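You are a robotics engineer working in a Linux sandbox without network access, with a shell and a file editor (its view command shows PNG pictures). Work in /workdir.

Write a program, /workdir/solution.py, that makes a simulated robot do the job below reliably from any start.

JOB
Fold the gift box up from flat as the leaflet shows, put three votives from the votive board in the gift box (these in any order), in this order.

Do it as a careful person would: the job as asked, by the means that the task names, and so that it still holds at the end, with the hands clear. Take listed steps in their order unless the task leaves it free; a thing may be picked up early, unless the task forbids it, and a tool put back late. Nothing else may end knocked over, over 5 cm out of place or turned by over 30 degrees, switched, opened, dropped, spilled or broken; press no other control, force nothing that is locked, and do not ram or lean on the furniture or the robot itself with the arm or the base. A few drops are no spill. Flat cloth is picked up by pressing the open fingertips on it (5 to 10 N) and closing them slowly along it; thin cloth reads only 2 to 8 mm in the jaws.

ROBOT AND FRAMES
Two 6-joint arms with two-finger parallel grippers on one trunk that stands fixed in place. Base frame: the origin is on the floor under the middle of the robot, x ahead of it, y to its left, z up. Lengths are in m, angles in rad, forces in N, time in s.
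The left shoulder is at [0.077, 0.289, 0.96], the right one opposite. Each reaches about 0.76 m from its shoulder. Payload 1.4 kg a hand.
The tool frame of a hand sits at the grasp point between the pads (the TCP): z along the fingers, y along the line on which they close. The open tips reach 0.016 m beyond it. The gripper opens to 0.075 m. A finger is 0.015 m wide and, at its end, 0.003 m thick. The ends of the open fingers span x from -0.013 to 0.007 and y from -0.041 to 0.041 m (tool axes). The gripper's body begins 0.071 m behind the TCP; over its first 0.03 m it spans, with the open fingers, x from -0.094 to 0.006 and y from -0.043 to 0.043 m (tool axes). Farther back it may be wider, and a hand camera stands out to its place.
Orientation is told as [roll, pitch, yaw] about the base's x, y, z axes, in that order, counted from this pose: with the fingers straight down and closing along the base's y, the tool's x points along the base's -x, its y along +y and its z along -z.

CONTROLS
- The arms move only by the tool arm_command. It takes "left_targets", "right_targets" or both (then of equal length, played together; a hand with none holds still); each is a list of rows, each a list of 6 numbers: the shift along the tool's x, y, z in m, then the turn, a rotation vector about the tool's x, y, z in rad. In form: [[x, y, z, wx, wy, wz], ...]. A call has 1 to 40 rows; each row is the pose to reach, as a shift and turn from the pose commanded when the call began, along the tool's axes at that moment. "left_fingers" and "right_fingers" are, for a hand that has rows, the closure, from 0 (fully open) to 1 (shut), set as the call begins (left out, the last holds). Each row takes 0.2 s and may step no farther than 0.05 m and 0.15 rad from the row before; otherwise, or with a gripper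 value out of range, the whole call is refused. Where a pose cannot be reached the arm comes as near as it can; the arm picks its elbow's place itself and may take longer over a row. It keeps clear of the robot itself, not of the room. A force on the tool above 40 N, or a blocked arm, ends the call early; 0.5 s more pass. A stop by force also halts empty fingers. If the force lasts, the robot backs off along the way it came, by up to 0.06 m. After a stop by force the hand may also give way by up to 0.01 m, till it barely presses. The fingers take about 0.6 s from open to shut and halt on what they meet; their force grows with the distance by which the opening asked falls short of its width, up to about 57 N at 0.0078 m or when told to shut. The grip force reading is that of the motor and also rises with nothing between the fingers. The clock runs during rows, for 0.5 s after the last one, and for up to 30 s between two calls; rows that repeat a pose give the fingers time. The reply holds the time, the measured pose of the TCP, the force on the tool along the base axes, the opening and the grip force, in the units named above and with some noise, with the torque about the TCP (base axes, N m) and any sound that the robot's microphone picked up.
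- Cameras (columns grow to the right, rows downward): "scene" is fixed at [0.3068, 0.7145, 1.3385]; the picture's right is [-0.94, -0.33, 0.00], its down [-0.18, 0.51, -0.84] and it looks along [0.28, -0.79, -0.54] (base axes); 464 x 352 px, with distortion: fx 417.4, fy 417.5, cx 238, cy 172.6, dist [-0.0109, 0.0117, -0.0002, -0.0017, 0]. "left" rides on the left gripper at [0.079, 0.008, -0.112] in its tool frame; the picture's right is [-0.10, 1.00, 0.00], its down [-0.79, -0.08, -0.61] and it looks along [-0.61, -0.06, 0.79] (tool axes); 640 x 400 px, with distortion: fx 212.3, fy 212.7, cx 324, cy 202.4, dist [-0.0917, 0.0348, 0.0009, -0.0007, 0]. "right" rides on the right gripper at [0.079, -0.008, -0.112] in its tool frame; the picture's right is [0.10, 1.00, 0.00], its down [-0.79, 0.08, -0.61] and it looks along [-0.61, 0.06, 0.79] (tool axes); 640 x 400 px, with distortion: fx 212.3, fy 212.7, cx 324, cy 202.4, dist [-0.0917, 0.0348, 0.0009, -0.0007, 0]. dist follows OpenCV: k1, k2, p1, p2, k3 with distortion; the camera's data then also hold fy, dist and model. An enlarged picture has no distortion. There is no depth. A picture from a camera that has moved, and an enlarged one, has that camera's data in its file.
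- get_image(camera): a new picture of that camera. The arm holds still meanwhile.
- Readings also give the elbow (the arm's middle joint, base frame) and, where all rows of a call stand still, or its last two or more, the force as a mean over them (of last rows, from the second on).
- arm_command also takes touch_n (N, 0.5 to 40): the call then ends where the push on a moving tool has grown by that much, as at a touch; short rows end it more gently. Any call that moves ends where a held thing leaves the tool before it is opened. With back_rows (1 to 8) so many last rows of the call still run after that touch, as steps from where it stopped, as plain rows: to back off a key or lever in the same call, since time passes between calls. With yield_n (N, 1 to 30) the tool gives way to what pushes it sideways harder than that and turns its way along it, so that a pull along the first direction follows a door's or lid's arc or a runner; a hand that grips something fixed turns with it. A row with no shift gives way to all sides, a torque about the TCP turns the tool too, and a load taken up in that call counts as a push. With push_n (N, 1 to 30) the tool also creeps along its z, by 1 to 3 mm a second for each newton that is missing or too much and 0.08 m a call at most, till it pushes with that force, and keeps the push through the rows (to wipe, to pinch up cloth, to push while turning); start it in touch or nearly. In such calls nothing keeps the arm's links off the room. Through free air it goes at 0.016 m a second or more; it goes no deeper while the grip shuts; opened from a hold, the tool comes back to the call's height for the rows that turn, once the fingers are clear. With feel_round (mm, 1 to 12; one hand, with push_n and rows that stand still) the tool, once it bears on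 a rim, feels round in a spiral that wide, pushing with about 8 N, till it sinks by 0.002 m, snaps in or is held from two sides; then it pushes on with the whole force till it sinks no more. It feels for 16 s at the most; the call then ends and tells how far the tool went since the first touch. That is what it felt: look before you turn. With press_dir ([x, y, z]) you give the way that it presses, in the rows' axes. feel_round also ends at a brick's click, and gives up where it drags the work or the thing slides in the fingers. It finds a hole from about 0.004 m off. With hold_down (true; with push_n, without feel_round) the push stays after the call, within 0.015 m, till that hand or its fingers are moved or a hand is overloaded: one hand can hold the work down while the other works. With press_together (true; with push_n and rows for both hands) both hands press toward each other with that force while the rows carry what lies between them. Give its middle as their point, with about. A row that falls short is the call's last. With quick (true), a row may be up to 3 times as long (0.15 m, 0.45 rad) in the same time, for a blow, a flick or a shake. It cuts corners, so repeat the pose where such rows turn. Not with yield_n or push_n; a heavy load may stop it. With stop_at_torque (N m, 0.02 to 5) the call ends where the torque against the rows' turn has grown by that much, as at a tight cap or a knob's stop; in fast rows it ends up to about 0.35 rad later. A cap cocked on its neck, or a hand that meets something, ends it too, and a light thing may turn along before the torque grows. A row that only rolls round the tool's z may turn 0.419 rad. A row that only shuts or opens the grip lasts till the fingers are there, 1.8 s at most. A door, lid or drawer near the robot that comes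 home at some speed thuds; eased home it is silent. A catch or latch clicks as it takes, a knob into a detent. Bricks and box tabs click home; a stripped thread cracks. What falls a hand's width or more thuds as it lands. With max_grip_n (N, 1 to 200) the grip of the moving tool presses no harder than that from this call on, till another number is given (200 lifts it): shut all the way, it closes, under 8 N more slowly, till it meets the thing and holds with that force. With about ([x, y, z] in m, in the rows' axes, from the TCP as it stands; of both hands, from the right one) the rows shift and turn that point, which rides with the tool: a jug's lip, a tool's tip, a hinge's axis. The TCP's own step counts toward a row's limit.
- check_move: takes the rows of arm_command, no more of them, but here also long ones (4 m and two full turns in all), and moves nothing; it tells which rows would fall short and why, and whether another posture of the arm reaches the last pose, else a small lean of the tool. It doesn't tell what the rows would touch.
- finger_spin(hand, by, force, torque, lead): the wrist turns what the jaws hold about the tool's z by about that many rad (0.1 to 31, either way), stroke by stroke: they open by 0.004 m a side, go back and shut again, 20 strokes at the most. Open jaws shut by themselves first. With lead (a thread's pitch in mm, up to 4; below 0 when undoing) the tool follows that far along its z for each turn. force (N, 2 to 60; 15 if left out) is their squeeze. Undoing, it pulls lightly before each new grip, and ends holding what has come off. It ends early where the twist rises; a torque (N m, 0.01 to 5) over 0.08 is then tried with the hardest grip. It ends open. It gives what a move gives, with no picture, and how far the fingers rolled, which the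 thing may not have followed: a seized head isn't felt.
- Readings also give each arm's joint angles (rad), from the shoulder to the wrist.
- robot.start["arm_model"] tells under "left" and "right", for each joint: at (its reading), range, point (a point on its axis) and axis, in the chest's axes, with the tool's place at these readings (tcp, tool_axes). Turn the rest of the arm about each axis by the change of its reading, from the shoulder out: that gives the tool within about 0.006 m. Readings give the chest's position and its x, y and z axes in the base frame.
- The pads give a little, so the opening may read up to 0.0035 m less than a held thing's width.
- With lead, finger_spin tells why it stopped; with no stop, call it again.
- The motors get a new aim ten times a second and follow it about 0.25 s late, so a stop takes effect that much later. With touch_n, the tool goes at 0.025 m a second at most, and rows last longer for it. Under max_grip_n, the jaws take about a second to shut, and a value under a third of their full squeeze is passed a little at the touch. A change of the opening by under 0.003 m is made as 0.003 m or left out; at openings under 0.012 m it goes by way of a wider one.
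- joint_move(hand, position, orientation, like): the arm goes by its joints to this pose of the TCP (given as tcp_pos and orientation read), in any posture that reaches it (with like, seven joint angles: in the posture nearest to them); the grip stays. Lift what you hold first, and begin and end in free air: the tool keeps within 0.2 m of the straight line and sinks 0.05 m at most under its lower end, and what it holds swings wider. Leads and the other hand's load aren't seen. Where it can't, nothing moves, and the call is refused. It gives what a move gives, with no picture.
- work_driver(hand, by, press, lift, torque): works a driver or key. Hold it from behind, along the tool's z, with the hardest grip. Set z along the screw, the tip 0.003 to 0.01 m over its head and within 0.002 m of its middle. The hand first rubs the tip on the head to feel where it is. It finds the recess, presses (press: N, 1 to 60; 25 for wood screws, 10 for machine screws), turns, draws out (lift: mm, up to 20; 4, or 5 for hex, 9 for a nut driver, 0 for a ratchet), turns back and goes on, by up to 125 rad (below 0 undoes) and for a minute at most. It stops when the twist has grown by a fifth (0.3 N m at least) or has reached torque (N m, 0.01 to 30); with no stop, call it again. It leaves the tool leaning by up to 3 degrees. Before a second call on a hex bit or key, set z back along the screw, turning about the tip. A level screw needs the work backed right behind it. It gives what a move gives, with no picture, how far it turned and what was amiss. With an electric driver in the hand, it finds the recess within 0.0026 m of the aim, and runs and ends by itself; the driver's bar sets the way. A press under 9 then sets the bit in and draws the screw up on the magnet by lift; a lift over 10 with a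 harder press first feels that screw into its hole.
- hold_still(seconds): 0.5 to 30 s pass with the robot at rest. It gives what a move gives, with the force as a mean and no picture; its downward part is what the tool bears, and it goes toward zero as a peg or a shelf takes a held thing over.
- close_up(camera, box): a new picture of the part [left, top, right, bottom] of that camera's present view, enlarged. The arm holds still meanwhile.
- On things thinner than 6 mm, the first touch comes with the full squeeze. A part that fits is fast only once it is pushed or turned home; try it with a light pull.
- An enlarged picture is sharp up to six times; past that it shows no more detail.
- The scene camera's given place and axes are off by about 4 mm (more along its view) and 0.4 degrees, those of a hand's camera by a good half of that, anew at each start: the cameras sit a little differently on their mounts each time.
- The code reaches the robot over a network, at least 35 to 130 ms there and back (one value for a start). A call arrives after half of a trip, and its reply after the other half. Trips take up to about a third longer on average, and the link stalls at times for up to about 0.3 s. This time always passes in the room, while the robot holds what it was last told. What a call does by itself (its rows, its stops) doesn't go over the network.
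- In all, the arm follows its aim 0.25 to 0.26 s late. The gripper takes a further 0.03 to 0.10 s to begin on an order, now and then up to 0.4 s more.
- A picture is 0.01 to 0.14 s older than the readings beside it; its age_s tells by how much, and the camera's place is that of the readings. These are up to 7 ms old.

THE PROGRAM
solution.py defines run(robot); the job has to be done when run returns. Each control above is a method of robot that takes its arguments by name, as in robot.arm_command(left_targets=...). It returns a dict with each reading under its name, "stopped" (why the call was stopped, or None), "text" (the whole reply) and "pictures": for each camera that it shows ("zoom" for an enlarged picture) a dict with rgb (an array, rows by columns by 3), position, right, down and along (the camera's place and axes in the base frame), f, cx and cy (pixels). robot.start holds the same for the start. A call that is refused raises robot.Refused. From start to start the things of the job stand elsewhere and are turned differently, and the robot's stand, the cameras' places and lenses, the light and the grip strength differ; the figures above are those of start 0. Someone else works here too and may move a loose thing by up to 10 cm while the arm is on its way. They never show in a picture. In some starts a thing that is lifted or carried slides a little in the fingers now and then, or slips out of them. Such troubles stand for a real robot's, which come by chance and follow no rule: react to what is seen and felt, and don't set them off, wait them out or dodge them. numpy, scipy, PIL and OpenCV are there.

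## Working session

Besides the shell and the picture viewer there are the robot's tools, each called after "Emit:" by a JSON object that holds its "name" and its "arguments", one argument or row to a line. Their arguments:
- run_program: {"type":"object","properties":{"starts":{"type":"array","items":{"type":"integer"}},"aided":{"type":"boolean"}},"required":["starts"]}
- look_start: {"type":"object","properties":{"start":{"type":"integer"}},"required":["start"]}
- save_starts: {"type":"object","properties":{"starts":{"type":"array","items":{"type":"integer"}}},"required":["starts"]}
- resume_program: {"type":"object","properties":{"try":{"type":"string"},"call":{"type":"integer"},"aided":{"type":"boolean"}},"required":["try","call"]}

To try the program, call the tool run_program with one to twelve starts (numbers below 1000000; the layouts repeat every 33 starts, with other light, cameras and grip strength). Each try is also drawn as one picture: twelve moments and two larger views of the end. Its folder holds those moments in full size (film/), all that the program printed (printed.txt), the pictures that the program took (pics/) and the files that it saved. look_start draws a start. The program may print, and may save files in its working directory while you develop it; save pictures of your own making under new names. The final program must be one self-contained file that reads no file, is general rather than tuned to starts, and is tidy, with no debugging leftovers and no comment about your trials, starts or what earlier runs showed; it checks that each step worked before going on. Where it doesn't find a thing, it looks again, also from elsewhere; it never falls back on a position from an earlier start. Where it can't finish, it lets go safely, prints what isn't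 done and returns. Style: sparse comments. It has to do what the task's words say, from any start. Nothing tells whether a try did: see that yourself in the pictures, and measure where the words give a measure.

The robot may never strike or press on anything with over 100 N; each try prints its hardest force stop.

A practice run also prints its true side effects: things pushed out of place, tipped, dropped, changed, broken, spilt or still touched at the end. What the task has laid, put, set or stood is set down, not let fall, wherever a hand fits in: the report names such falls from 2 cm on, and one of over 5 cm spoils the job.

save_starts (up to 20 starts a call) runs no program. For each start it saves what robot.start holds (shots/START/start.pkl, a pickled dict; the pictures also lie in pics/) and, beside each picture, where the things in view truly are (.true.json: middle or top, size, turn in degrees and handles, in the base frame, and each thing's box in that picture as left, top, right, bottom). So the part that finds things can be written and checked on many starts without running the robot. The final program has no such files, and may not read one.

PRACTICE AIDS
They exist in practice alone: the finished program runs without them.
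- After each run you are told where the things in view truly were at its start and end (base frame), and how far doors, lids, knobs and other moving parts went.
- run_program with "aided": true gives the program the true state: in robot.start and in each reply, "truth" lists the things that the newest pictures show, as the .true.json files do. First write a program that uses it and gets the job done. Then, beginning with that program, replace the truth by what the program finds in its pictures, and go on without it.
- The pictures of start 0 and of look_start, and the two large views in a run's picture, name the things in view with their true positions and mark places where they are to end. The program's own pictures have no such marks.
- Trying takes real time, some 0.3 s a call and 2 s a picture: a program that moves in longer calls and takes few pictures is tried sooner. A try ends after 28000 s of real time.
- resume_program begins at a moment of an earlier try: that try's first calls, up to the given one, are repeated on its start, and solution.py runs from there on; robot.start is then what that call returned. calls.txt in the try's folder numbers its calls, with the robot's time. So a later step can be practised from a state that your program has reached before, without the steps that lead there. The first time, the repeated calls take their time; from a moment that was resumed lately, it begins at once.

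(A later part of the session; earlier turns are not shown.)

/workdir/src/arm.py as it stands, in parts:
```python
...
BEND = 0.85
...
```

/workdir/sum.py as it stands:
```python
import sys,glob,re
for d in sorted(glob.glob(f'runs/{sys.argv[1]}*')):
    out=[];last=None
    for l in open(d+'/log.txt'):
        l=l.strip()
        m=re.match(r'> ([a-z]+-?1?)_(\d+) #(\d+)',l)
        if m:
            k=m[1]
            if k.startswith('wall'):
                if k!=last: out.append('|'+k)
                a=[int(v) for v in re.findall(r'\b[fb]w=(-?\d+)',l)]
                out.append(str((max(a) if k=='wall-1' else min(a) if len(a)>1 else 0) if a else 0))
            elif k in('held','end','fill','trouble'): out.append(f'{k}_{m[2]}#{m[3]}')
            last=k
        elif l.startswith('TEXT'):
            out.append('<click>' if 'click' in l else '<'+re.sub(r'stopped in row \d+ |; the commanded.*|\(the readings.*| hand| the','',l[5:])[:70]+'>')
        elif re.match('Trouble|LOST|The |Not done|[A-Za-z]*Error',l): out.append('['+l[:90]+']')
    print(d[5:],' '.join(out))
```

Emit:
{"name": "run_program", "arguments": {
  "starts": [219,231,237,238,259,236],
  "aided": true
}}

```text
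start 219: the program ran to its end; ended at 1060 s after 639 calls; force stops 0; side effects: none; picture: runs/105_start219/film.png
truly, at the start (base frame, m): gift box middle [0.488, 0.06, 0.741], turned -88.0 degrees; votive middle [0.445, -0.266, 0.769], turned -78.0 degrees; gift box inside top [0.492, 0.061, 0.743], turned -88.0 degrees; votive middle [0.615, -0.23, 0.769], turned -78.0 degrees; votive middle [0.53, -0.248, 0.769], turned -78.0 degrees; gift box front wall middle [0.405, 0.058, 0.741], turned to -0.0 degrees (shut 90.0, open 0.0); gift box left front ear middle [0.403, 0.182, 0.741], turned to -0.0 degrees (shut 90.0, open 0.0); gift box right front ear middle [0.41, -0.067, 0.741], turned to -0.0 degrees (shut 90.0, open 0.0); gift box right inner wall middle [0.494, -0.129, 0.741], turned to -0.0 degrees (shut 90.0, open 0.0); gift box right wall top middle [0.493, -0.099, 0.741], turned to -0.0 degrees (shut 90.0, open 0.0); gift box left outer wall middle [0.484, 0.19, 0.741], turned to 0.0 degrees (shut 90.0, open 0.0); gift box right outer wall middle [0.492, -0.069, 0.741], turned to 0.0 degrees (shut 90.0, open 0.0); votive board middle [0.53, -0.248, 0.743], turned -78.0 degrees; gift box left wall top middle [0.483, 0.22, 0.741], turned to -0.0 degrees (shut 90.0, open 0.0); gift box left inner wall middle [0.482, 0.25, 0.741], turned to -0.0 degrees (shut 90.0, open 0.0); gift box back wall middle [0.571, 0.063, 0.741], turned to -0.0 degrees (shut 90.0, open 0.0)
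truly, at the end (base frame, m): gift box middle [0.433, -0.069, 0.741], turned 87.0 degrees; votive middle [0.435, -0.008, 0.766], turned -1.0 degrees; gift box inside top [0.429, -0.069, 0.743], turned 87.0 degrees; votive middle [0.429, -0.064, 0.766], turned 8.0 degrees; votive middle [0.423, -0.136, 0.766], turned 0.0 degrees; gift box left wall top middle [0.428, -0.169, 0.795], turned to 87.9 degrees (shut 90.0, open 0.0); gift box left outer wall middle [0.428, -0.172, 0.768], turned to 89.5 degrees (shut 90.0, open 0.0); gift box left inner wall middle [0.428, -0.165, 0.769], turned to 91.3 degrees (shut 90.0, open 0.0); mailing box middle [0.536, 0.424, 0.762], turned 7.0 degrees; votive board middle [0.53, -0.248, 0.743], turned -78.0 degrees; gift box back wall middle [0.376, -0.066, 0.768], turned to 89.3 degrees (shut 90.0, open 0.0); gift box front wall middle [0.49, -0.072, 0.768], turned to 89.4 degrees (shut 90.0, open 0.0)
truly, parts that move: gift box front wall turns from 90 (shut) to 0 (open) degrees: -0 at the start, -0 to 147.9 on the way, 89.4 at the end; gift box left front ear turns from 90 (shut) to 0 (open) degrees: -0 at the start, -24 to 155.1 on the way, 89.5 at the end; gift box right front ear turns from 90 (shut) to 0 (open) degrees: -0 at the start, -24 to 154.2 on the way, 89.5 at the end; gift box right inner wall turns from 90 (shut) to 0 (open) degrees: -0 at the start, -0 to 109.2 on the way, 91.2 at the end; gift box right wall top turns from 90 (shut) to 0 (open) degrees: -0 at the start, -0 to 99.2 on the way, 88.1 at the end; gift box left outer wall turns from 90 (shut) to 0 (open) degrees: 0 at the start, -0.7 to 90.5 on the way, 89.5 at the end; gift box right outer wall turns from 90 (shut) to 0 (open) degrees: 0 at the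 start, -2.5 to 90.5 on the way, 89.5 at the end; gift box left wall top turns from 90 (shut) to 0 (open) degrees: -0 at the start, -0 to 97.1 on the way, 87.9 at the end

start 231: the program ran to its end; ended at 1027 s after 626 calls; force stops 0; side effects: none; picture: runs/105_start231/film.png
truly, at the start (base frame, m): gift box middle [0.524, 0.099, 0.741], turned -117.0 degrees; votive middle [0.525, -0.219, 0.769], turned -80.0 degrees; gift box inside top [0.528, 0.097, 0.743], turned -117.0 degrees; votive middle [0.611, -0.204, 0.769], turned -80.0 degrees; votive middle [0.696, -0.188, 0.769], turned -80.0 degrees; gift box right front ear middle [0.395, 0.024, 0.741], turned to 0.0 degrees (shut 90.0, open 0.0); gift box front wall middle [0.45, 0.137, 0.741], turned to -0.0 degrees (shut 90.0, open 0.0); gift box right outer wall middle [0.466, -0.017, 0.741], turned to 0.0 degrees (shut 90.0, open 0.0); gift box right wall top middle [0.452, -0.044, 0.741], turned to -0.0 degrees (shut 90.0, open 0.0); gift box right inner wall middle [0.439, -0.07, 0.741], turned to -0.0 degrees (shut 90.0, open 0.0); gift box left front ear middle [0.507, 0.247, 0.741], turned to -0.0 degrees (shut 90.0, open 0.0); gift box right back ear middle [0.541, -0.049, 0.741], turned to 0.0 degrees (shut 90.0, open 0.0); gift box back wall middle [0.598, 0.062, 0.741], turned to -0.0 degrees (shut 90.0, open 0.0); gift box left outer wall middle [0.582, 0.215, 0.741], turned to 0.0 degrees (shut 90.0, open 0.0)
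truly, at the end (base frame, m): gift box middle [0.447, -0.056, 0.741], turned 88.0 degrees; votive middle [0.446, 0.005, 0.766], turned -5.0 degrees; gift box inside top [0.443, -0.056, 0.743], turned 88.0 degrees; votive middle [0.444, -0.056, 0.766], turned 5.0 degrees; votive middle [0.445, -0.123, 0.766], turned -3.0 degrees; gift box left wall top middle [0.444, -0.157, 0.795], turned to 88.2 degrees (shut 90.0, open 0.0); gift box left outer wall middle [0.444, -0.16, 0.768], turned to 89.5 degrees (shut 90.0, open 0.0); gift box left inner wall middle [0.444, -0.153, 0.769], turned to 91.0 degrees (shut 90.0, open 0.0); gift box back wall middle [0.391, -0.055, 0.768], turned to 90.6 degrees (shut 90.0, open 0.0); gift box front wall middle [0.504, -0.058, 0.768], turned to 89.4 degrees (shut 90.0, open 0.0); votive board middle [0.611, -0.204, 0.743], turned -80.0 degrees; mailing box middle [0.662, 0.519, 0.762], turned -83.0 degrees
truly, parts that move: gift box right front ear turns from 90 (shut) to 0 (open) degrees: 0 at the start, -30.2 to 168.9 on the way, 89.5 at the end; gift box front wall turns from 90 (shut) to 0 (open) degrees: -0 at the start, -0 to 150.3 on the way, 89.4 at the end; gift box right outer wall turns from 90 (shut) to 0 (open) degrees: 0 at the start, -2.4 to 90.5 on the way, 89.5 at the end; gift box right wall top turns from 90 (shut) to 0 (open) degrees: -0 at the start, -0 to 98.5 on the way, 88.5 at the end; gift box right inner wall turns from 90 (shut) to 0 (open) degrees: -0 at the start, -0 to 111.1 on the way, 90.7 at the end; gift box left front ear turns from 90 (shut) to 0 (open) degrees: -0 at the start, -30.2 to 164.5 on the way, 89.5 at the end; gift box right back ear turns from 90 (shut) to 0 (open) degrees: 0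 at the start, -36.1 to 172 on the way, 89.5 at the end; gift box back wall turns from 90 (shut) to 0 (open) degrees: -0 at the start, -0 to 151.9 on the way, 90.6 at the end

start 237: the program ran to its end; ended at 1016 s after 590 calls; force stops 0; side effects: none; picture: runs/105_start237/film.png
truly, at the start (base frame, m): gift box middle [0.519, 0.256, 0.741], turned -68.0 degrees; votive middle [0.492, -0.139, 0.769], turned -148.0 degrees; gift box inside top [0.522, 0.258, 0.743], turned -68.0 degrees; votive middle [0.539, -0.212, 0.769], turned -148.0 degrees; votive middle [0.445, -0.065, 0.769], turned -148.0 degrees; gift box front wall middle [0.442, 0.225, 0.741], turned to -0.0 degrees (shut 90.0, open 0.0); gift box right front ear middle [0.49, 0.11, 0.741], turned to 0.0 degrees (shut 90.0, open 0.0); gift box left front ear middle [0.396, 0.34, 0.741], turned to -0.0 degrees (shut 90.0, open 0.0); gift box right outer wall middle [0.568, 0.136, 0.741], turned to 0.0 degrees (shut 90.0, open 0.0); gift box left outer wall middle [0.469, 0.376, 0.741], turned to 0.0 degrees (shut 90.0, open 0.0); gift box right wall top middle [0.579, 0.108, 0.741], turned to -0.0 degrees (shut 90.0, open 0.0); gift box left wall top middle [0.458, 0.404, 0.741], turned to -0.0 degrees (shut 90.0, open 0.0); gift box right inner wall middle [0.591, 0.081, 0.741], turned to -0.0 degrees (shut 90.0, open 0.0); gift box left inner wall middle [0.447, 0.431, 0.741], turned to -0.0 degrees (shut 90.0, open 0.0); gift box back wall middle [0.596, 0.288, 0.741], turned to -0.0 degrees (shut 90.0, open 0.0); gift box right back ear middle [0.642, 0.172, 0.741], turned to -0.0 degrees (shut 90.0, open 0.0)
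truly, at the end (base frame, m): gift box middle [0.441, 0.13, 0.741], turned 87.0 degrees; votive middle [0.433, 0.181, 0.766], turned -156.0 degrees; gift box inside top [0.437, 0.13, 0.743], turned 87.0 degrees; votive middle [0.436, 0.122, 0.766], turned -104.0 degrees; votive middle [0.435, 0.061, 0.766], turned -68.0 degrees; gift box right wall top middle [0.445, 0.23, 0.795], turned to 88.1 degrees (shut 90.0, open 0.0); gift box right outer wall middle [0.445, 0.234, 0.768], turned to 89.5 degrees (shut 90.0, open 0.0); gift box right inner wall middle [0.445, 0.227, 0.769], turned to 91.1 degrees (shut 90.0, open 0.0); gift box back wall middle [0.385, 0.133, 0.768], turned to 90.1 degrees (shut 90.0, open 0.0); votive board middle [0.492, -0.139, 0.743], turned -148.0 degrees; gift box front wall middle [0.498, 0.128, 0.768], turned to 89.4 degrees (shut 90.0, open 0.0); mailing box middle [0.602, 0.615, 0.762], turned 6.0 degrees; gift box left wall top middle [0.436, 0.03, 0.795], turned to 89.3 degrees (shut 90.0, open 0.0)
truly, parts that move: gift box front wall turns from 90 (shut) to 0 (open) degrees: -0 at the start, -0 to 162.5 on the way, 89.4 at the end; gift box right front ear turns from 90 (shut) to 0 (open) degrees: 0 at the start, -74.2 to 172 on the way, 89.5 at the end; gift box left front ear turns from 90 (shut) to 0 (open) degrees: -0 at the start, -74.2 to 172 on the way, 89.5 at the end; gift box right outer wall turns from 90 (shut) to 0 (open) degrees: 0 at the start, -7.7 to 90.5 on the way, 89.5 at the end; gift box left outer wall turns from 90 (shut) to 0 (open) degrees: 0 at the start, 0 to 90.5 on the way, 89.5 at the end; gift box right wall top turns from 90 (shut) to 0 (open) degrees: -0 at the start, -0 to 99.9 on the way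, 88.1 at the end; gift box left wall top turns from 90 (shut) to 0 (open) degrees: -0 at the start, -0 to 100 on the way, 89.3 at the end; gift box right inner wall turns from 90 (shut) to 0 (open) degrees: -0 at the start, -0 to 110.8 on the way, 91.1 at the end

start 238: the program ran to its end; ended at 990 s after 590 calls; force stops 0; side effects: none; picture: runs/105_start238/film.png
truly, at the start (base frame, m): gift box middle [0.503, 0.246, 0.741], turned -104.0 degrees; votive middle [0.504, -0.045, 0.769], turned -15.0 degrees; gift box inside top [0.507, 0.245, 0.743], turned -104.0 degrees; votive middle [0.481, -0.129, 0.769], turned -15.0 degrees; votive middle [0.458, -0.212, 0.769], turned -15.0 degrees; gift box right front ear middle [0.393, 0.145, 0.741], turned to -0.0 degrees (shut 90.0, open 0.0); gift box front wall middle [0.422, 0.266, 0.741], turned to -0.0 degrees (shut 90.0, open 0.0); gift box right outer wall middle [0.471, 0.12, 0.741], turned to 0.0 degrees (shut 90.0, open 0.0); gift box right wall top middle [0.464, 0.091, 0.741], turned to -0.0 degrees (shut 90.0, open 0.0); gift box right inner wall middle [0.456, 0.063, 0.741], turned to -0.0 degrees (shut 90.0, open 0.0); gift box left front ear middle [0.454, 0.387, 0.741], turned to -0.0 degrees (shut 90.0, open 0.0); gift box right back ear middle [0.551, 0.105, 0.741], turned to -0.0 degrees (shut 90.0, open 0.0); gift box back wall middle [0.583, 0.226, 0.741], turned to -0.0 degrees (shut 90.0, open 0.0); gift box left outer wall middle [0.534, 0.372, 0.741], turned to 0.0 degrees (shut 90.0, open 0.0); gift box left wall top middle [0.542, 0.401, 0.741], turned to -0.0 degrees (shut 90.0, open 0.0); gift box left back ear middle [0.612, 0.347, 0.741], turned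 to 0.0 degrees (shut 90.0, open 0.0)
truly, at the end (base frame, m): gift box middle [0.448, 0.146, 0.741], turned 88.0 degrees; votive middle [0.446, 0.198, 0.766], turned -6.0 degrees; gift box inside top [0.444, 0.146, 0.743], turned 88.0 degrees; votive middle [0.442, 0.14, 0.766], turned 13.0 degrees; votive middle [0.44, 0.079, 0.766], turned 31.0 degrees; gift box right wall top middle [0.451, 0.246, 0.795], turned to 89.6 degrees (shut 90.0, open 0.0); gift box right outer wall middle [0.451, 0.25, 0.768], turned to 89.5 degrees (shut 90.0, open 0.0); gift box right inner wall middle [0.451, 0.243, 0.769], turned to 89.6 degrees (shut 90.0, open 0.0); votive board middle [0.481, -0.128, 0.743], turned -15.0 degrees; gift box back wall middle [0.392, 0.148, 0.768], turned to 90.4 degrees (shut 90.0, open 0.0); gift box front wall middle [0.505, 0.144, 0.768], turned to 89.4 degrees (shut 90.0, open 0.0); mailing box middle [0.59, 0.628, 0.762], turned 162.0 degrees
truly, parts that move: gift box right front ear turns from 90 (shut) to 0 (open) degrees: -0 at the start, -76.4 to 170.8 on the way, 89.5 at the end; gift box front wall turns from 90 (shut) to 0 (open) degrees: -0 at the start, -0 to 162.9 on the way, 89.4 at the end; gift box right outer wall turns from 90 (shut) to 0 (open) degrees: 0 at the start, -6.3 to 90.5 on the way, 89.5 at the end; gift box right wall top turns from 90 (shut) to 0 (open) degrees: -0 at the start, -0 to 100.1 on the way, 89.6 at the end; gift box right inner wall turns from 90 (shut) to 0 (open) degrees: -0 at the start, -0 to 104.9 on the way, 89.6 at the end; gift box left front ear turns from 90 (shut) to 0 (open) degrees: -0 at the start, -76.4 to 172 on the way, 89.5 at the end; gift box right back ear turns from 90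 (shut) to 0 (open) degrees: -0 at the start, -45.2 to 172 on the way, 89.5 at the end; gift box back wall turns from 90 (shut) to 0 (open) degrees: -0 at the start, -0 to 154.5 on the way, 90.4 at the end

start 259: the program ran to its end; ended at 1038 s after 636 calls; force stops 0; side effects: none; picture: runs/105_start259/film.png
truly, at the start (base frame, m): gift box middle [0.516, 0.168, 0.741], turned 122.0 degrees; votive middle [0.7, -0.109, 0.769], turned -81.0 degrees; gift box inside top [0.512, 0.166, 0.743], turned 122.0 degrees; votive middle [0.528, -0.137, 0.769], turned -81.0 degrees; votive middle [0.614, -0.123, 0.769], turned -81.0 degrees; gift box right back ear middle [0.38, 0.229, 0.741], turned to 0.0 degrees (shut 90.0, open 0.0); gift box back wall middle [0.446, 0.123, 0.741], turned to -0.0 degrees (shut 90.0, open 0.0); gift box right outer wall middle [0.446, 0.278, 0.741], turned to 0.0 degrees (shut 90.0, open 0.0); gift box right wall top middle [0.43, 0.303, 0.741], turned to -0.0 degrees (shut 90.0, open 0.0); gift box right inner wall middle [0.415, 0.328, 0.741], turned to -0.0 degrees (shut 90.0, open 0.0); gift box left back ear middle [0.513, 0.019, 0.741], turned to 0.0 degrees (shut 90.0, open 0.0); gift box right front ear middle [0.518, 0.317, 0.741], turned to 0.0 degrees (shut 90.0, open 0.0); gift box front wall middle [0.586, 0.212, 0.741], turned to -0.0 degrees (shut 90.0, open 0.0); gift box left outer wall middle [0.585, 0.058, 0.741], turned to 0.0 degrees (shut 90.0, open 0.0); gift box left wall top middle [0.601, 0.033, 0.742], turned to -0.0 degrees (shut 90.0, open 0.0); gift box left inner wall middle [0.617, 0.008, 0.742], turned to -0.0 degrees (shut 90.0, open 0.0)
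truly, at the end (base frame, m): gift box middle [0.424, 0.032, 0.741], turned -93.0 degrees; votive middle [0.423, 0.094, 0.766], turned -23.0 degrees; votive middle [0.419, 0.035, 0.766], turned -12.0 degrees; votive middle [0.42, -0.021, 0.766], turned -15.0 degrees; gift box left wall top middle [0.428, 0.132, 0.795], turned to 88.4 degrees (shut 90.0, open 0.0); gift box right wall top middle [0.419, -0.068, 0.795], turned to 89.8 degrees (shut 90.0, open 0.0); gift box left outer wall middle [0.428, 0.136, 0.768], turned to 89.5 degrees (shut 90.0, open 0.0); gift box right outer wall middle [0.419, -0.071, 0.768], turned to 89.5 degrees (shut 90.0, open 0.0); gift box left inner wall middle [0.428, 0.129, 0.769], turned to 90.8 degrees (shut 90.0, open 0.0); mailing box middle [0.614, 0.59, 0.762], turned 149.0 degrees; gift box front wall middle [0.367, 0.035, 0.768], turned to 90.4 degrees (shut 90.0, open 0.0)
truly, parts that move: gift box right back ear turns from 90 (shut) to 0 (open) degrees: 0 at the start, -47.3 to 169.2 on the way, 89.5 at the end; gift box back wall turns from 90 (shut) to 0 (open) degrees: -0 at the start, -0 to 154.8 on the way, 89.4 at the end; gift box right outer wall turns from 90 (shut) to 0 (open) degrees: 0 at the start, 0 to 90.5 on the way, 89.5 at the end; gift box right wall top turns from 90 (shut) to 0 (open) degrees: -0 at the start, -0 to 100 on the way, 89.8 at the end; gift box right inner wall turns from 90 (shut) to 0 (open) degrees: -0 at the start, -0 to 109.9 on the way, 89.4 at the end; gift box left back ear turns from 90 (shut) to 0 (open) degrees: 0 at the start, -47.3 to 172 on the way, 89.5 at the end; gift box right front ear turns from 90 (shut) to 0 (open) degrees: 0 at the start, -36 to 170.1 on the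 way, 89.5 at the end; gift box front wall turns from 90 (shut) to 0 (open) degrees: -0 at the start, -0 to 151.6 on the way, 90.4 at the end

start 236: the program ran to its end; ended at 1088 s after 671 calls; force stops 0; side effects: none; picture: runs/105_start236/film.png
truly, at the start (base frame, m): gift box middle [0.501, 0.304, 0.741], turned 82.0 degrees; votive middle [0.585, 0.003, 0.769], turned -177.0 degrees; gift box inside top [0.497, 0.305, 0.743], turned 82.0 degrees; votive middle [0.589, -0.084, 0.769], turned -177.0 degrees; votive middle [0.593, -0.171, 0.769], turned -177.0 degrees; gift box left back ear middle [0.402, 0.193, 0.741], turned to 0.0 degrees (shut 90.0, open 0.0); gift box back wall middle [0.419, 0.316, 0.741], turned to -0.0 degrees (shut 90.0, open 0.0); gift box left outer wall middle [0.482, 0.176, 0.741], turned to 0.0 degrees (shut 90.0, open 0.0); gift box left wall top middle [0.478, 0.146, 0.741], turned to -0.0 degrees (shut 90.0, open 0.0); gift box left inner wall middle [0.474, 0.117, 0.741], turned to -0.0 degrees (shut 90.0, open 0.0); votive board middle [0.589, -0.084, 0.743], turned -177.0 degrees; gift box right back ear middle [0.438, 0.439, 0.741], turned to -0.0 degrees (shut 90.0, open 0.0); gift box left front ear middle [0.564, 0.169, 0.741], turned to -0.0 degrees (shut 90.0, open 0.0); gift box front wall middle [0.583, 0.292, 0.741], turned to -0.0 degrees (shut 90.0, open 0.0); gift box right outer wall middle [0.52, 0.433, 0.741], turned to 0.0 degrees (shut 90.0, open 0.0); gift box right wall top middle [0.524, 0.462, 0.741], turned to -0.0 degrees (shut 90.0, open 0.0)
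truly, at the end (base frame, m): gift box middle [0.45, 0.056, 0.741], turned -93.0 degrees; votive middle [0.451, 0.115, 0.766], turned -129.0 degrees; gift box inside top [0.454, 0.056, 0.743], turned -93.0 degrees; votive middle [0.447, 0.055, 0.766], turned -107.0 degrees; votive middle [0.437, -0.015, 0.766], turned -124.0 degrees; gift box left wall top middle [0.455, 0.156, 0.795], turned to 89.0 degrees (shut 90.0, open 0.0); gift box left outer wall middle [0.455, 0.159, 0.768], turned to 89.5 degrees (shut 90.0, open 0.0); gift box left inner wall middle [0.454, 0.152, 0.769], turned to 90.2 degrees (shut 90.0, open 0.0); gift box right wall top middle [0.445, -0.044, 0.795], turned to 87.6 degrees (shut 90.0, open 0.0); gift box right outer wall middle [0.445, -0.048, 0.768], turned to 89.5 degrees (shut 90.0, open 0.0); gift box right inner wall middle [0.445, -0.04, 0.769], turned to 91.6 degrees (shut 90.0, open 0.0); mailing box middle [0.545, 0.664, 0.762], turned 164.0 degrees; gift box front wall middle [0.394, 0.059, 0.768], turned to 90.5 degrees (shut 90.0, open 0.0)
truly, parts that move: gift box left back ear turns from 90 (shut) to 0 (open) degrees: 0 at the start, -60 to 172 on the way, 89.5 at the end; gift box back wall turns from 90 (shut) to 0 (open) degrees: -0 at the start, -0 to 158.9 on the way, 90.1 at the end; gift box left outer wall turns from 90 (shut) to 0 (open) degrees: 0 at the start, -7 to 90.6 on the way, 89.5 at the end; gift box left wall top turns from 90 (shut) to 0 (open) degrees: -0 at the start, -0 to 100 on the way, 89 at the end; gift box left inner wall turns from 90 (shut) to 0 (open) degrees: -0 at the start, -0 to 110.3 on the way, 90.2 at the end; gift box right back ear turns from 90 (shut) to 0 (open) degrees: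 -0 at the start, -60 to 172 on the way, 89.5 at the end; gift box left front ear turns from 90 (shut) to 0 (open) degrees: -0 at the start, -39 to 172 on the way, 89.5 at the end; gift box front wall turns from 90 (shut) to 0 (open) degrees: -0 at the start, -0 to 152.6 on the way, 90.5 at the end
```

```bash
cd /workdir && python3 sum.py 105; for d in runs/105*; do echo $d; grep SAG $d/log.txt | tr '\n' ' '; echo; grep BEND $d/log.txt | awk '{printf "%s-%s:%s@%s ",$2,$3,$4,$6}'; echo; done
```

```text
105_start219 |wall-1 15 22 28 33 60 80 |wall1 13 21 25 28 34 60 81 held_1#322 <click> end_1#406 held_2#440 <click> end_2#506 fill_1#534 fill_2#568 fill_3#605 fill_4#637 [The box is folded and holds three votives.]
105_start231 |wall-1 16 25 30 60 81 |wall1 14 22 26 32 60 83 held_1#308 <click> end_1#384 held_2#420 <click> end_2#491 fill_1#519 fill_2#556 fill_3#588 fill_4#624 [The box is folded and holds three votives.]
105_start236 |wall-1 14 22 28 33 [Trouble in raising the front wall: a long wall is out of reach] trouble_1#95 |wall-1 60 77 88 |wall1 13 21 27 33 61 84 <(right): arm was blocked> held_1#342 <(right): arm was blocked> <(right): arm was blocked> <(right): arm was blocked> <(right): arm was blocked> <(right): arm was blocked> <(right): arm was blocked> <(right): arm was blocked> <(right): arm was blocked> <(right): arm was blocked> <click> <(right): arm was blocked> end_1#427 held_2#453 <click> end_2#529 fill_1#560 fill_2#597 fill_3#632 fill_4#669 [The box is folded and holds three votives.]
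105_start237 |wall-1 13 22 27 57 79 90 |wall1 11 20 26 53 83 held_1#276 <(right): arm was blocked> <(right): arm was blocked> <(right): arm was blocked> <(right): arm was blocked> <click> end_1#361 held_2#389 <click> end_2#457 fill_1#488 fill_2#521 fill_3#556 fill_4#588 [The box is folded and holds three votives.]
105_start238 |wall-1 13 22 27 58 78 90 |wall1 11 20 26 56 86 held_1#278 <click> end_1#357 held_2#381 <click> end_2#450 fill_1#480 fill_2#515 fill_3#550 fill_4#588 [The box is folded and holds three votives.]
105_start259 |wall-1 14 22 27 58 77 88 |wall1 8 19 24 30 60 83 held_1#298 <click> end_1#376 held_2#403 <click> end_2#471 fill_1#501 fill_2#535 fill_3#569 fill_4#600 fill_5#634 [The box is folded and holds three votives.]
runs/105_start219
  SAG [-2. -1. -2.] [0.055]   SAG [-3. -1. -1.] [0.058]   SAG [-2. -1. -4.] [0.056] 
l-overfold:39@0.71 l-overfold:40@0.79 l-carry:37@0.83 l-carry:24@0.84 
runs/105_start231
  SAG [-2.  1. -1.] [0.057]   SAG [-3. -1. -8.] [0.052]   SAG [-1. -2. -7.] [0.053] 
l-tuck_ear:41@0.83 l-carry:31@0.83 l-carry:24@0.83 r-pick:37@0.81 
runs/105_start236
  SAG [-3. -1. -0.] [0.058]   SAG [-3.  0.  0.] [0.058]   SAG [ -2.  -3. -10.] [0.054] 
l-tuck_ear:33@0.83 l-tuck_ear:31@0.83 
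runs/105_start237
  SAG [-2.  1.  0.] [0.058]   SAG [-2.  1.  1.] [0.06]   SAG [-0.  2.  1.] [0.059] 
l-tuck_ear:35@0.83 l-tuck_ear:34@0.83 r-set_down:42@0.84 
runs/105_start238
  SAG [-2.  1.  0.] [0.057]   SAG [-2.  1. -1.] [0.059]   SAG [-4.  0.  2.] [0.061] 
l-tuck_ear:33@0.83 l-tuck_ear:42@0.83 r-set_down:36@0.83 r-set_down:39@0.84 r-view_of:43@0.97 
runs/105_start259
  SAG [-3. -0. -0.] [0.06]   SAG [-4. -2. -8.] [0.053]   SAG [-3. -3. -8.] [0.063]   SAG [-2.  1.  1.] [0.061] 
l-tuck_ear:34@0.83 r-pick:39@0.88 
```

```bash
cd /workdir && grep -n -B3 -A2 "was blocked" runs/105_start236/log.txt | cut -c1-230 | head -70; grep -n "end stance" runs/105_*/log.txt; grep -n -B12 "Trouble in" runs/105_start236/log.txt | cut -c1-200
```

```text
176-  look#332 r 73 s0.01 0.436 0.266 0.744 -77.0 w-=93 e--=-31 e-+=-32 w+=87 e+-=-19 e++=-19 | T bw=90 fw=84 lbe=-32 lfe=-18 rbe=-32 rfe=-18 box 0.439 0.264 103
177-end stance 0 75 20 42
178-  look#335 r 105 s0.01 0.436 0.267 0.744 -76.7 w-=93 e--=-31 e-+=-32 w+=87 e+-=-19 e++=-19 | T bw=90 fw=84 lbe=-32 lfe=-18 rbe=-32 rfe=-18 box 0.439 0.264 103
179:  TEXT stopped in row 4 (right hand): the arm was blocked; the commanded pose is now the measured one
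180-   held: +[74.8 -57.8 21.8] -[74.8 -55.5 21.8] al -0.5 w 2.3 N 33 F [1 0 2] bw=90 fw=84 lbe=-12 lfe=-18 rbe=-32 rfe=-18 box 0.439 0.264 103
181-> held_1 #342 clicks 0 bw=90 fw=84 lbe=-12 lfe=-18 rbe=-32 rfe=-18 box 0.439 0.264 103
182-   behind: +[-115.8 -101.8 9.4] -[-115.8 -101.8 9.4] al -11.3 w 0.0 N 22 F [ 0 -1  1] bw=90 fw=84 lbe=-12 lfe=-18 rbe=-32 box 0.439 0.264 103
183:  TEXT stopped in row 9 (right hand): the arm was blocked; the commanded pose is now the measured one
184-   ear0: +[-135.8 -52.8 16.5] -[-135.8 -52.8 16.5] al -17.6 w 0.0 N 22 F [ 0 -1  0] bw=89 lbe=-12 lfe=-18 rbe=14 rfe=-18 box 0.439 0.264 103
185:  TEXT stopped in row 8 (right hand): the arm was blocked; the commanded pose is now the measured one
186-   ear45: +[-125.5 -27.8 16.4] -[-125.5 -27.8 16.4] al -12.6 w 0.0 N 21 F [-1 -1  0] bw=89 lbe=-9 lfe=-18 rbe=59 rfe=-18 box 0.441 0.263 102
187:  TEXT stopped in row 8 (right hand): the arm was blocked; the commanded pose is now the measured one
188-   ear90: +[-101.5 -20.7 16.7] -[-101.5 -20.7 16.7] al -0.6 w 0.0 N 21 F [-1  0  0] bw=90 lbe=-9 lfe=-18 rbe=100 rfe=-18 box 0.441 0.263 102
189:  TEXT stopped in row 7 (right hand): the arm was blocked; the commanded pose is now the measured one
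190-   ear125: +[-72.9 -32.7 18.4] -[-72.9 -32.7 18.4] al 10.6 w 0.0 N 22 F [-1  0 -1] bw=89 fw=84 lbe=-10 rbe=146 rfe=-18 box 0.440 0.264 103
191-   ear149: +[-62.5 -49.7 16.7] -[-62.5 -49.7 16.7] al 16.9 w 0.0 N 22 F [-1  0  1] bw=90 fw=84 lbe=-12 lfe=-18 rbe=172 rfe=-18 box 0.439 0.264 103
--
193-   behind: +[-117.4 93.5 17.0] -[-117.4 93.5 17.0] al 0.9 w 0.0 N 22 F [-1  0  1] bw=90 fw=84 lbe=-13 rbe=89 rfe=-18 box 0.439 0.264 103
194-   ear0: +[-133.5 51.6 8.2] -[-133.5 51.6 8.2] al -0.4 w 0.0 N 21 F [ 0  5 -1] bw=90 lbe=-13 lfe=-18 rbe=89 rfe=22 box 0.439 0.264 103
195-   ear45: +[-123.0 24.6 9.4] -[-123.0 24.6 9.4] al 1.0 w 0.0 N 22 F [-1  4  0] bw=90 fw=88 lbe=-13 rbe=89 rfe=66 box 0.439 0.264 103
196:  TEXT stopped in row 12 (right hand): the arm was blocked; the commanded pose is now the measured one
197-   ear90: +[-93.2 14.8 12.3] -[-93.2 14.8 12.3] al 1.6 w 0.0 N 22 F [0 1 1] bw=90 fw=84 lbe=-12 rbe=89 rfe=110 box 0.440 0.264 103
198:  TEXT stopped in row 8 (right hand): the arm was blocked; the commanded pose is now the measured one
199-   ear125: +[-76.4 29.8 16.7] -[-76.4 29.8 16.7] al -10.5 w 0.0 N 22 F [0 0 1] bw=90 fw=81 lbe=-11 rbe=89 rfe=136 box 0.441 0.263 102
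200:  TEXT stopped in row 5 (right hand): the arm was blocked; the commanded pose is now the measured one
201-   ear149: +[-61.7 47.4 22.6] -[-61.7 47.4 22.6] al -17.1 w 0.0 N 22 F [ 0 -1  0] bw=89 fw=78 lbe=-10 lfe=-18 rbe=89 rfe=163 box 0.441 0.263 102
202:  TEXT stopped in row 6 (right hand): the arm was blocked; the commanded pose is now the measured one
203-   squared: +[-62.3 12.4 34.9] -[-62.7 56.1 34.3] al 0.8 w 43.7 N 1 F [0 0 0] bw=92 fw=92 lbe=-10 lfe=-18 rbe=89 rfe=85 box 0.440 0.264 103 t2
204-   spread: +[-60.2 55.3 40.9] -[-59.9 99.0 40.9] al 0.0 w 43.7 N 0 F [ 0 -2  0] bw=90 fw=87 lbe=-11 lfe=-18 rbe=89 rfe=85 box 0.440 0.264 103
--
229-   c3_27: +[-103.1 -18.8 24.6] -[-77.6 -18.8 26.4] al -4.2 w 25.5 N 2 F [-1 -1  5] bw=90 fw=86 lbe=-11 rbe=90 rfe=90 riw=49 row=90 rwt=100 box 0.444 0.257 102
230-   c3_18: +[-102.8 -18.3 20.1] -[-79.6 -18.4 20.5] al -0.8 w 23.2 N 3 F [-2  0  6] bw=90 fw=86 lbe=-11 rbe=90 rfe=90 riw=58 row=90 rwt=99 box 0.444 0.257 102
231-> rolled_1 #400 clicks 0 bw=90 fw=86 lbe=-11 rbe=90 rfe=90 riw=58 row=90 rwt=99 box 0.444 0.257 102
232:  TEXT stopped in row 2 (right hand): the arm was blocked; the commanded pose is now the measured one
233-   squeezed: +[-102.3 -18.6 22.9] -[-93.6 -18.6 23.0] al -0.1 w 8.7 N 28 F [-1  1  1] bw=90 fw=86 lbe=-10 rbe=90 rfe=90 riw=110 row=90 rwt=71 box 0.444 0.257 102
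234-   eased: +[-107.2 -18.1 25.6] -[-94.3 -18.1 25.5] al 0.2 w 12.9 N 0 F [ 1  1 -1] bw=90 fw=86 lbe=-11 low=1 rbe=90 rfe=90 riw=108 row=90 rwt=70 box 0.445 0.257 102 t1
235-   light: +[-104.1 -17.7 25.9] -[-95.4 -17.7 25.9] al 0.1 w 8.7 N 24 F [2 0 0] bw=90 fw=86 lbe=-11 low=1 rbe=90 rfe=90 riw=110 row=90 rwt=70 box 0.445 0.257 102 t1
236-  TEXT heard: click, click
237:  TEXT stopped in row 3 (right hand): the arm was blocked; the commanded pose is now the measured one
238-   slid: +[-104.4 -16.8 22.1] -[-95.3 -16.8 22.1] al 0.0 w 9.1 N 24 F [ 1 -2  3] bw=89 fw=87 lbe=-11 low=1 rbe=90 rfe=90 riw=98 row=90 rwt=82 box 0.445 0.257 102
239-   top11: +[-97.0 -1.2 53.9] -[-97.0 -1.2 53.9] al 0.0 w 0.0 N 32 F [ 0  0 14] bw=90 fw=88 lbe=-11 low=1 rbe=90 rfe=90 riw=92 row=90 rwt=88 box 0.445 0.257 102
runs/105_start219/log.txt:158:end stance 0 50 18 33
runs/105_start219/log.txt:225:end stance 0 50 18 33
runs/105_start231/log.txt:139:end stance 0 50 18 33
runs/105_start231/log.txt:203:end stance 0 50 18 33
runs/105_start236/log.txt:177:end stance 0 75 20 42
runs/105_start236/log.txt:248:end stance 0 50 18 33
runs/105_start237/log.txt:133:end stance 0 75 20 42
runs/105_start237/log.txt:197:end stance 0 50 18 33
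runs/105_start238/log.txt:136:end stance 0 75 20 42
runs/105_start238/log.txt:196:end stance 0 50 18 33
runs/105_start259/log.txt:148:end stance 0 50 18 33
runs/105_start259/log.txt:207:end stance 0 50 18 33
37-  look#77 l 87 s0.01 0.498 0.306 0.746 -97.7 w-=27 | T bw=28 box 0.498 0.305 82
38-   hover: +[0.6 -40.6 6.1] -[0.8 -112.4 2.8] al 2.7 w 71.8 N 0 F [0 0 0] bw=28 box 0.498 0.305 82
39-   press: +[2.8 -42.5 -1.0] -[3.0 -114.2 -2.8] al 1.5 w 71.8 N 0 F [-1 -3 21] bw=28 box 0.498 0.305 82
40-   shut: +[3.2 -41.9 -2.6] -[3.4 -105.7 -4.0] al 1.3 w 63.8 N 9 F [-1 -4 27] bw=28 box 0.498 0.305 82
41-   roll14: +[2.8 -41.0 -0.1] -[2.8 -98.0 13.4] al -13.3 w 58.5 N 10 F [ 1 -2 27] bw=50 box 0.498 0.305 82
42-   roll27: +[3.2 -43.4 0.3] -[2.9 -89.2 23.5] al -26.9 w 51.3 N 8 F [ 0 -5 27] bw=68 box 0.498 0.305 82
43-   close: +[3.3 -52.1 2.6] -[3.0 -88.7 22.7] al -28.7 w 41.8 N 15 F [ 0 -4 18] bw=63 box 0.503 0.304 82
44-   close: +[3.0 -51.9 2.9] -[2.7 -89.0 22.0] al -27.3 w 41.8 N 16 F [ 1 -1 19] bw=62 box 0.503 0.304 82
45-   open: +[0.7 -53.0 1.8] -[1.7 -118.9 34.6] al -26.5 w 73.7 N 0 F [ 0  1 20] bw=33 box 0.503 0.304 82
46-   off: +[1.7 -48.9 74.4] -[1.7 -123.6 79.2] al -3.7 w 74.9 N 0 F [-1  3  0] bw=33 box 0.503 0.304 82
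47-  look#95 l 122 s0.02 0.503 0.306 0.746 -97.2 w-=32~15 | T bw=33 box 0.503 0.304 82
48-> wall-1_4 #95 clicks 0 bw=33 box 0.503 0.304 82
49:Trouble in raising the front wall: a long wall is out of reach
```

```bash
cd /workdir; ls; wc -l src/*.py; cat final.py
```

```text
__pycache__
body.py
body2.py
bodyBF.pkl
cal.py
cal2.py
cal3.py
cal4.py
caldata.pkl
ed.py
final.py
fr.py
last.sh
lay2.py
lay3.py
layout.py
lf.sh
lg.sh
mk.sh
montage.py
offl.py
old
pics
plan.py
plan2.py
plan3.py
plan4.py
plan5.py
prior.py
reach.py
relook.py
runs
sh.sh
shots
solution.py
src
start0
sum.py
tipcal.py
tools.py
v
vt.py
vt1.py
vt2.py
vt3.py
vt4.py
vt5.py
vt6.py
  255 src/arm.py
  122 src/base.py
  321 src/box.py
   94 src/dev.py
   20 src/e1.py
  246 src/job1.py
  147 src/job2.py
  258 src/job3.py
  255 src/job4.py
    4 src/main.py
 1722 total
import re,py_compile
out=[]
for f in 'base box arm job1 job2 job3 job4'.split():
    for line in open(f'src/{f}.py').read().split('\n'):
        if line.endswith('#DEV'):
            if '; ' not in line: continue
            line=line[:line.index('; ')]
        out.append(line)
text=re.sub(r'\n{4,}','\n\n\n','\n'.join(out)).rstrip()+'\n'
open('solution.py','w').write(text);py_compile.compile('solution.py',doraise=True)
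print(len(text.split('\n')),'lines',[w for w in ('DEV','rep(','state(','dev_','truth') if w in text])
```

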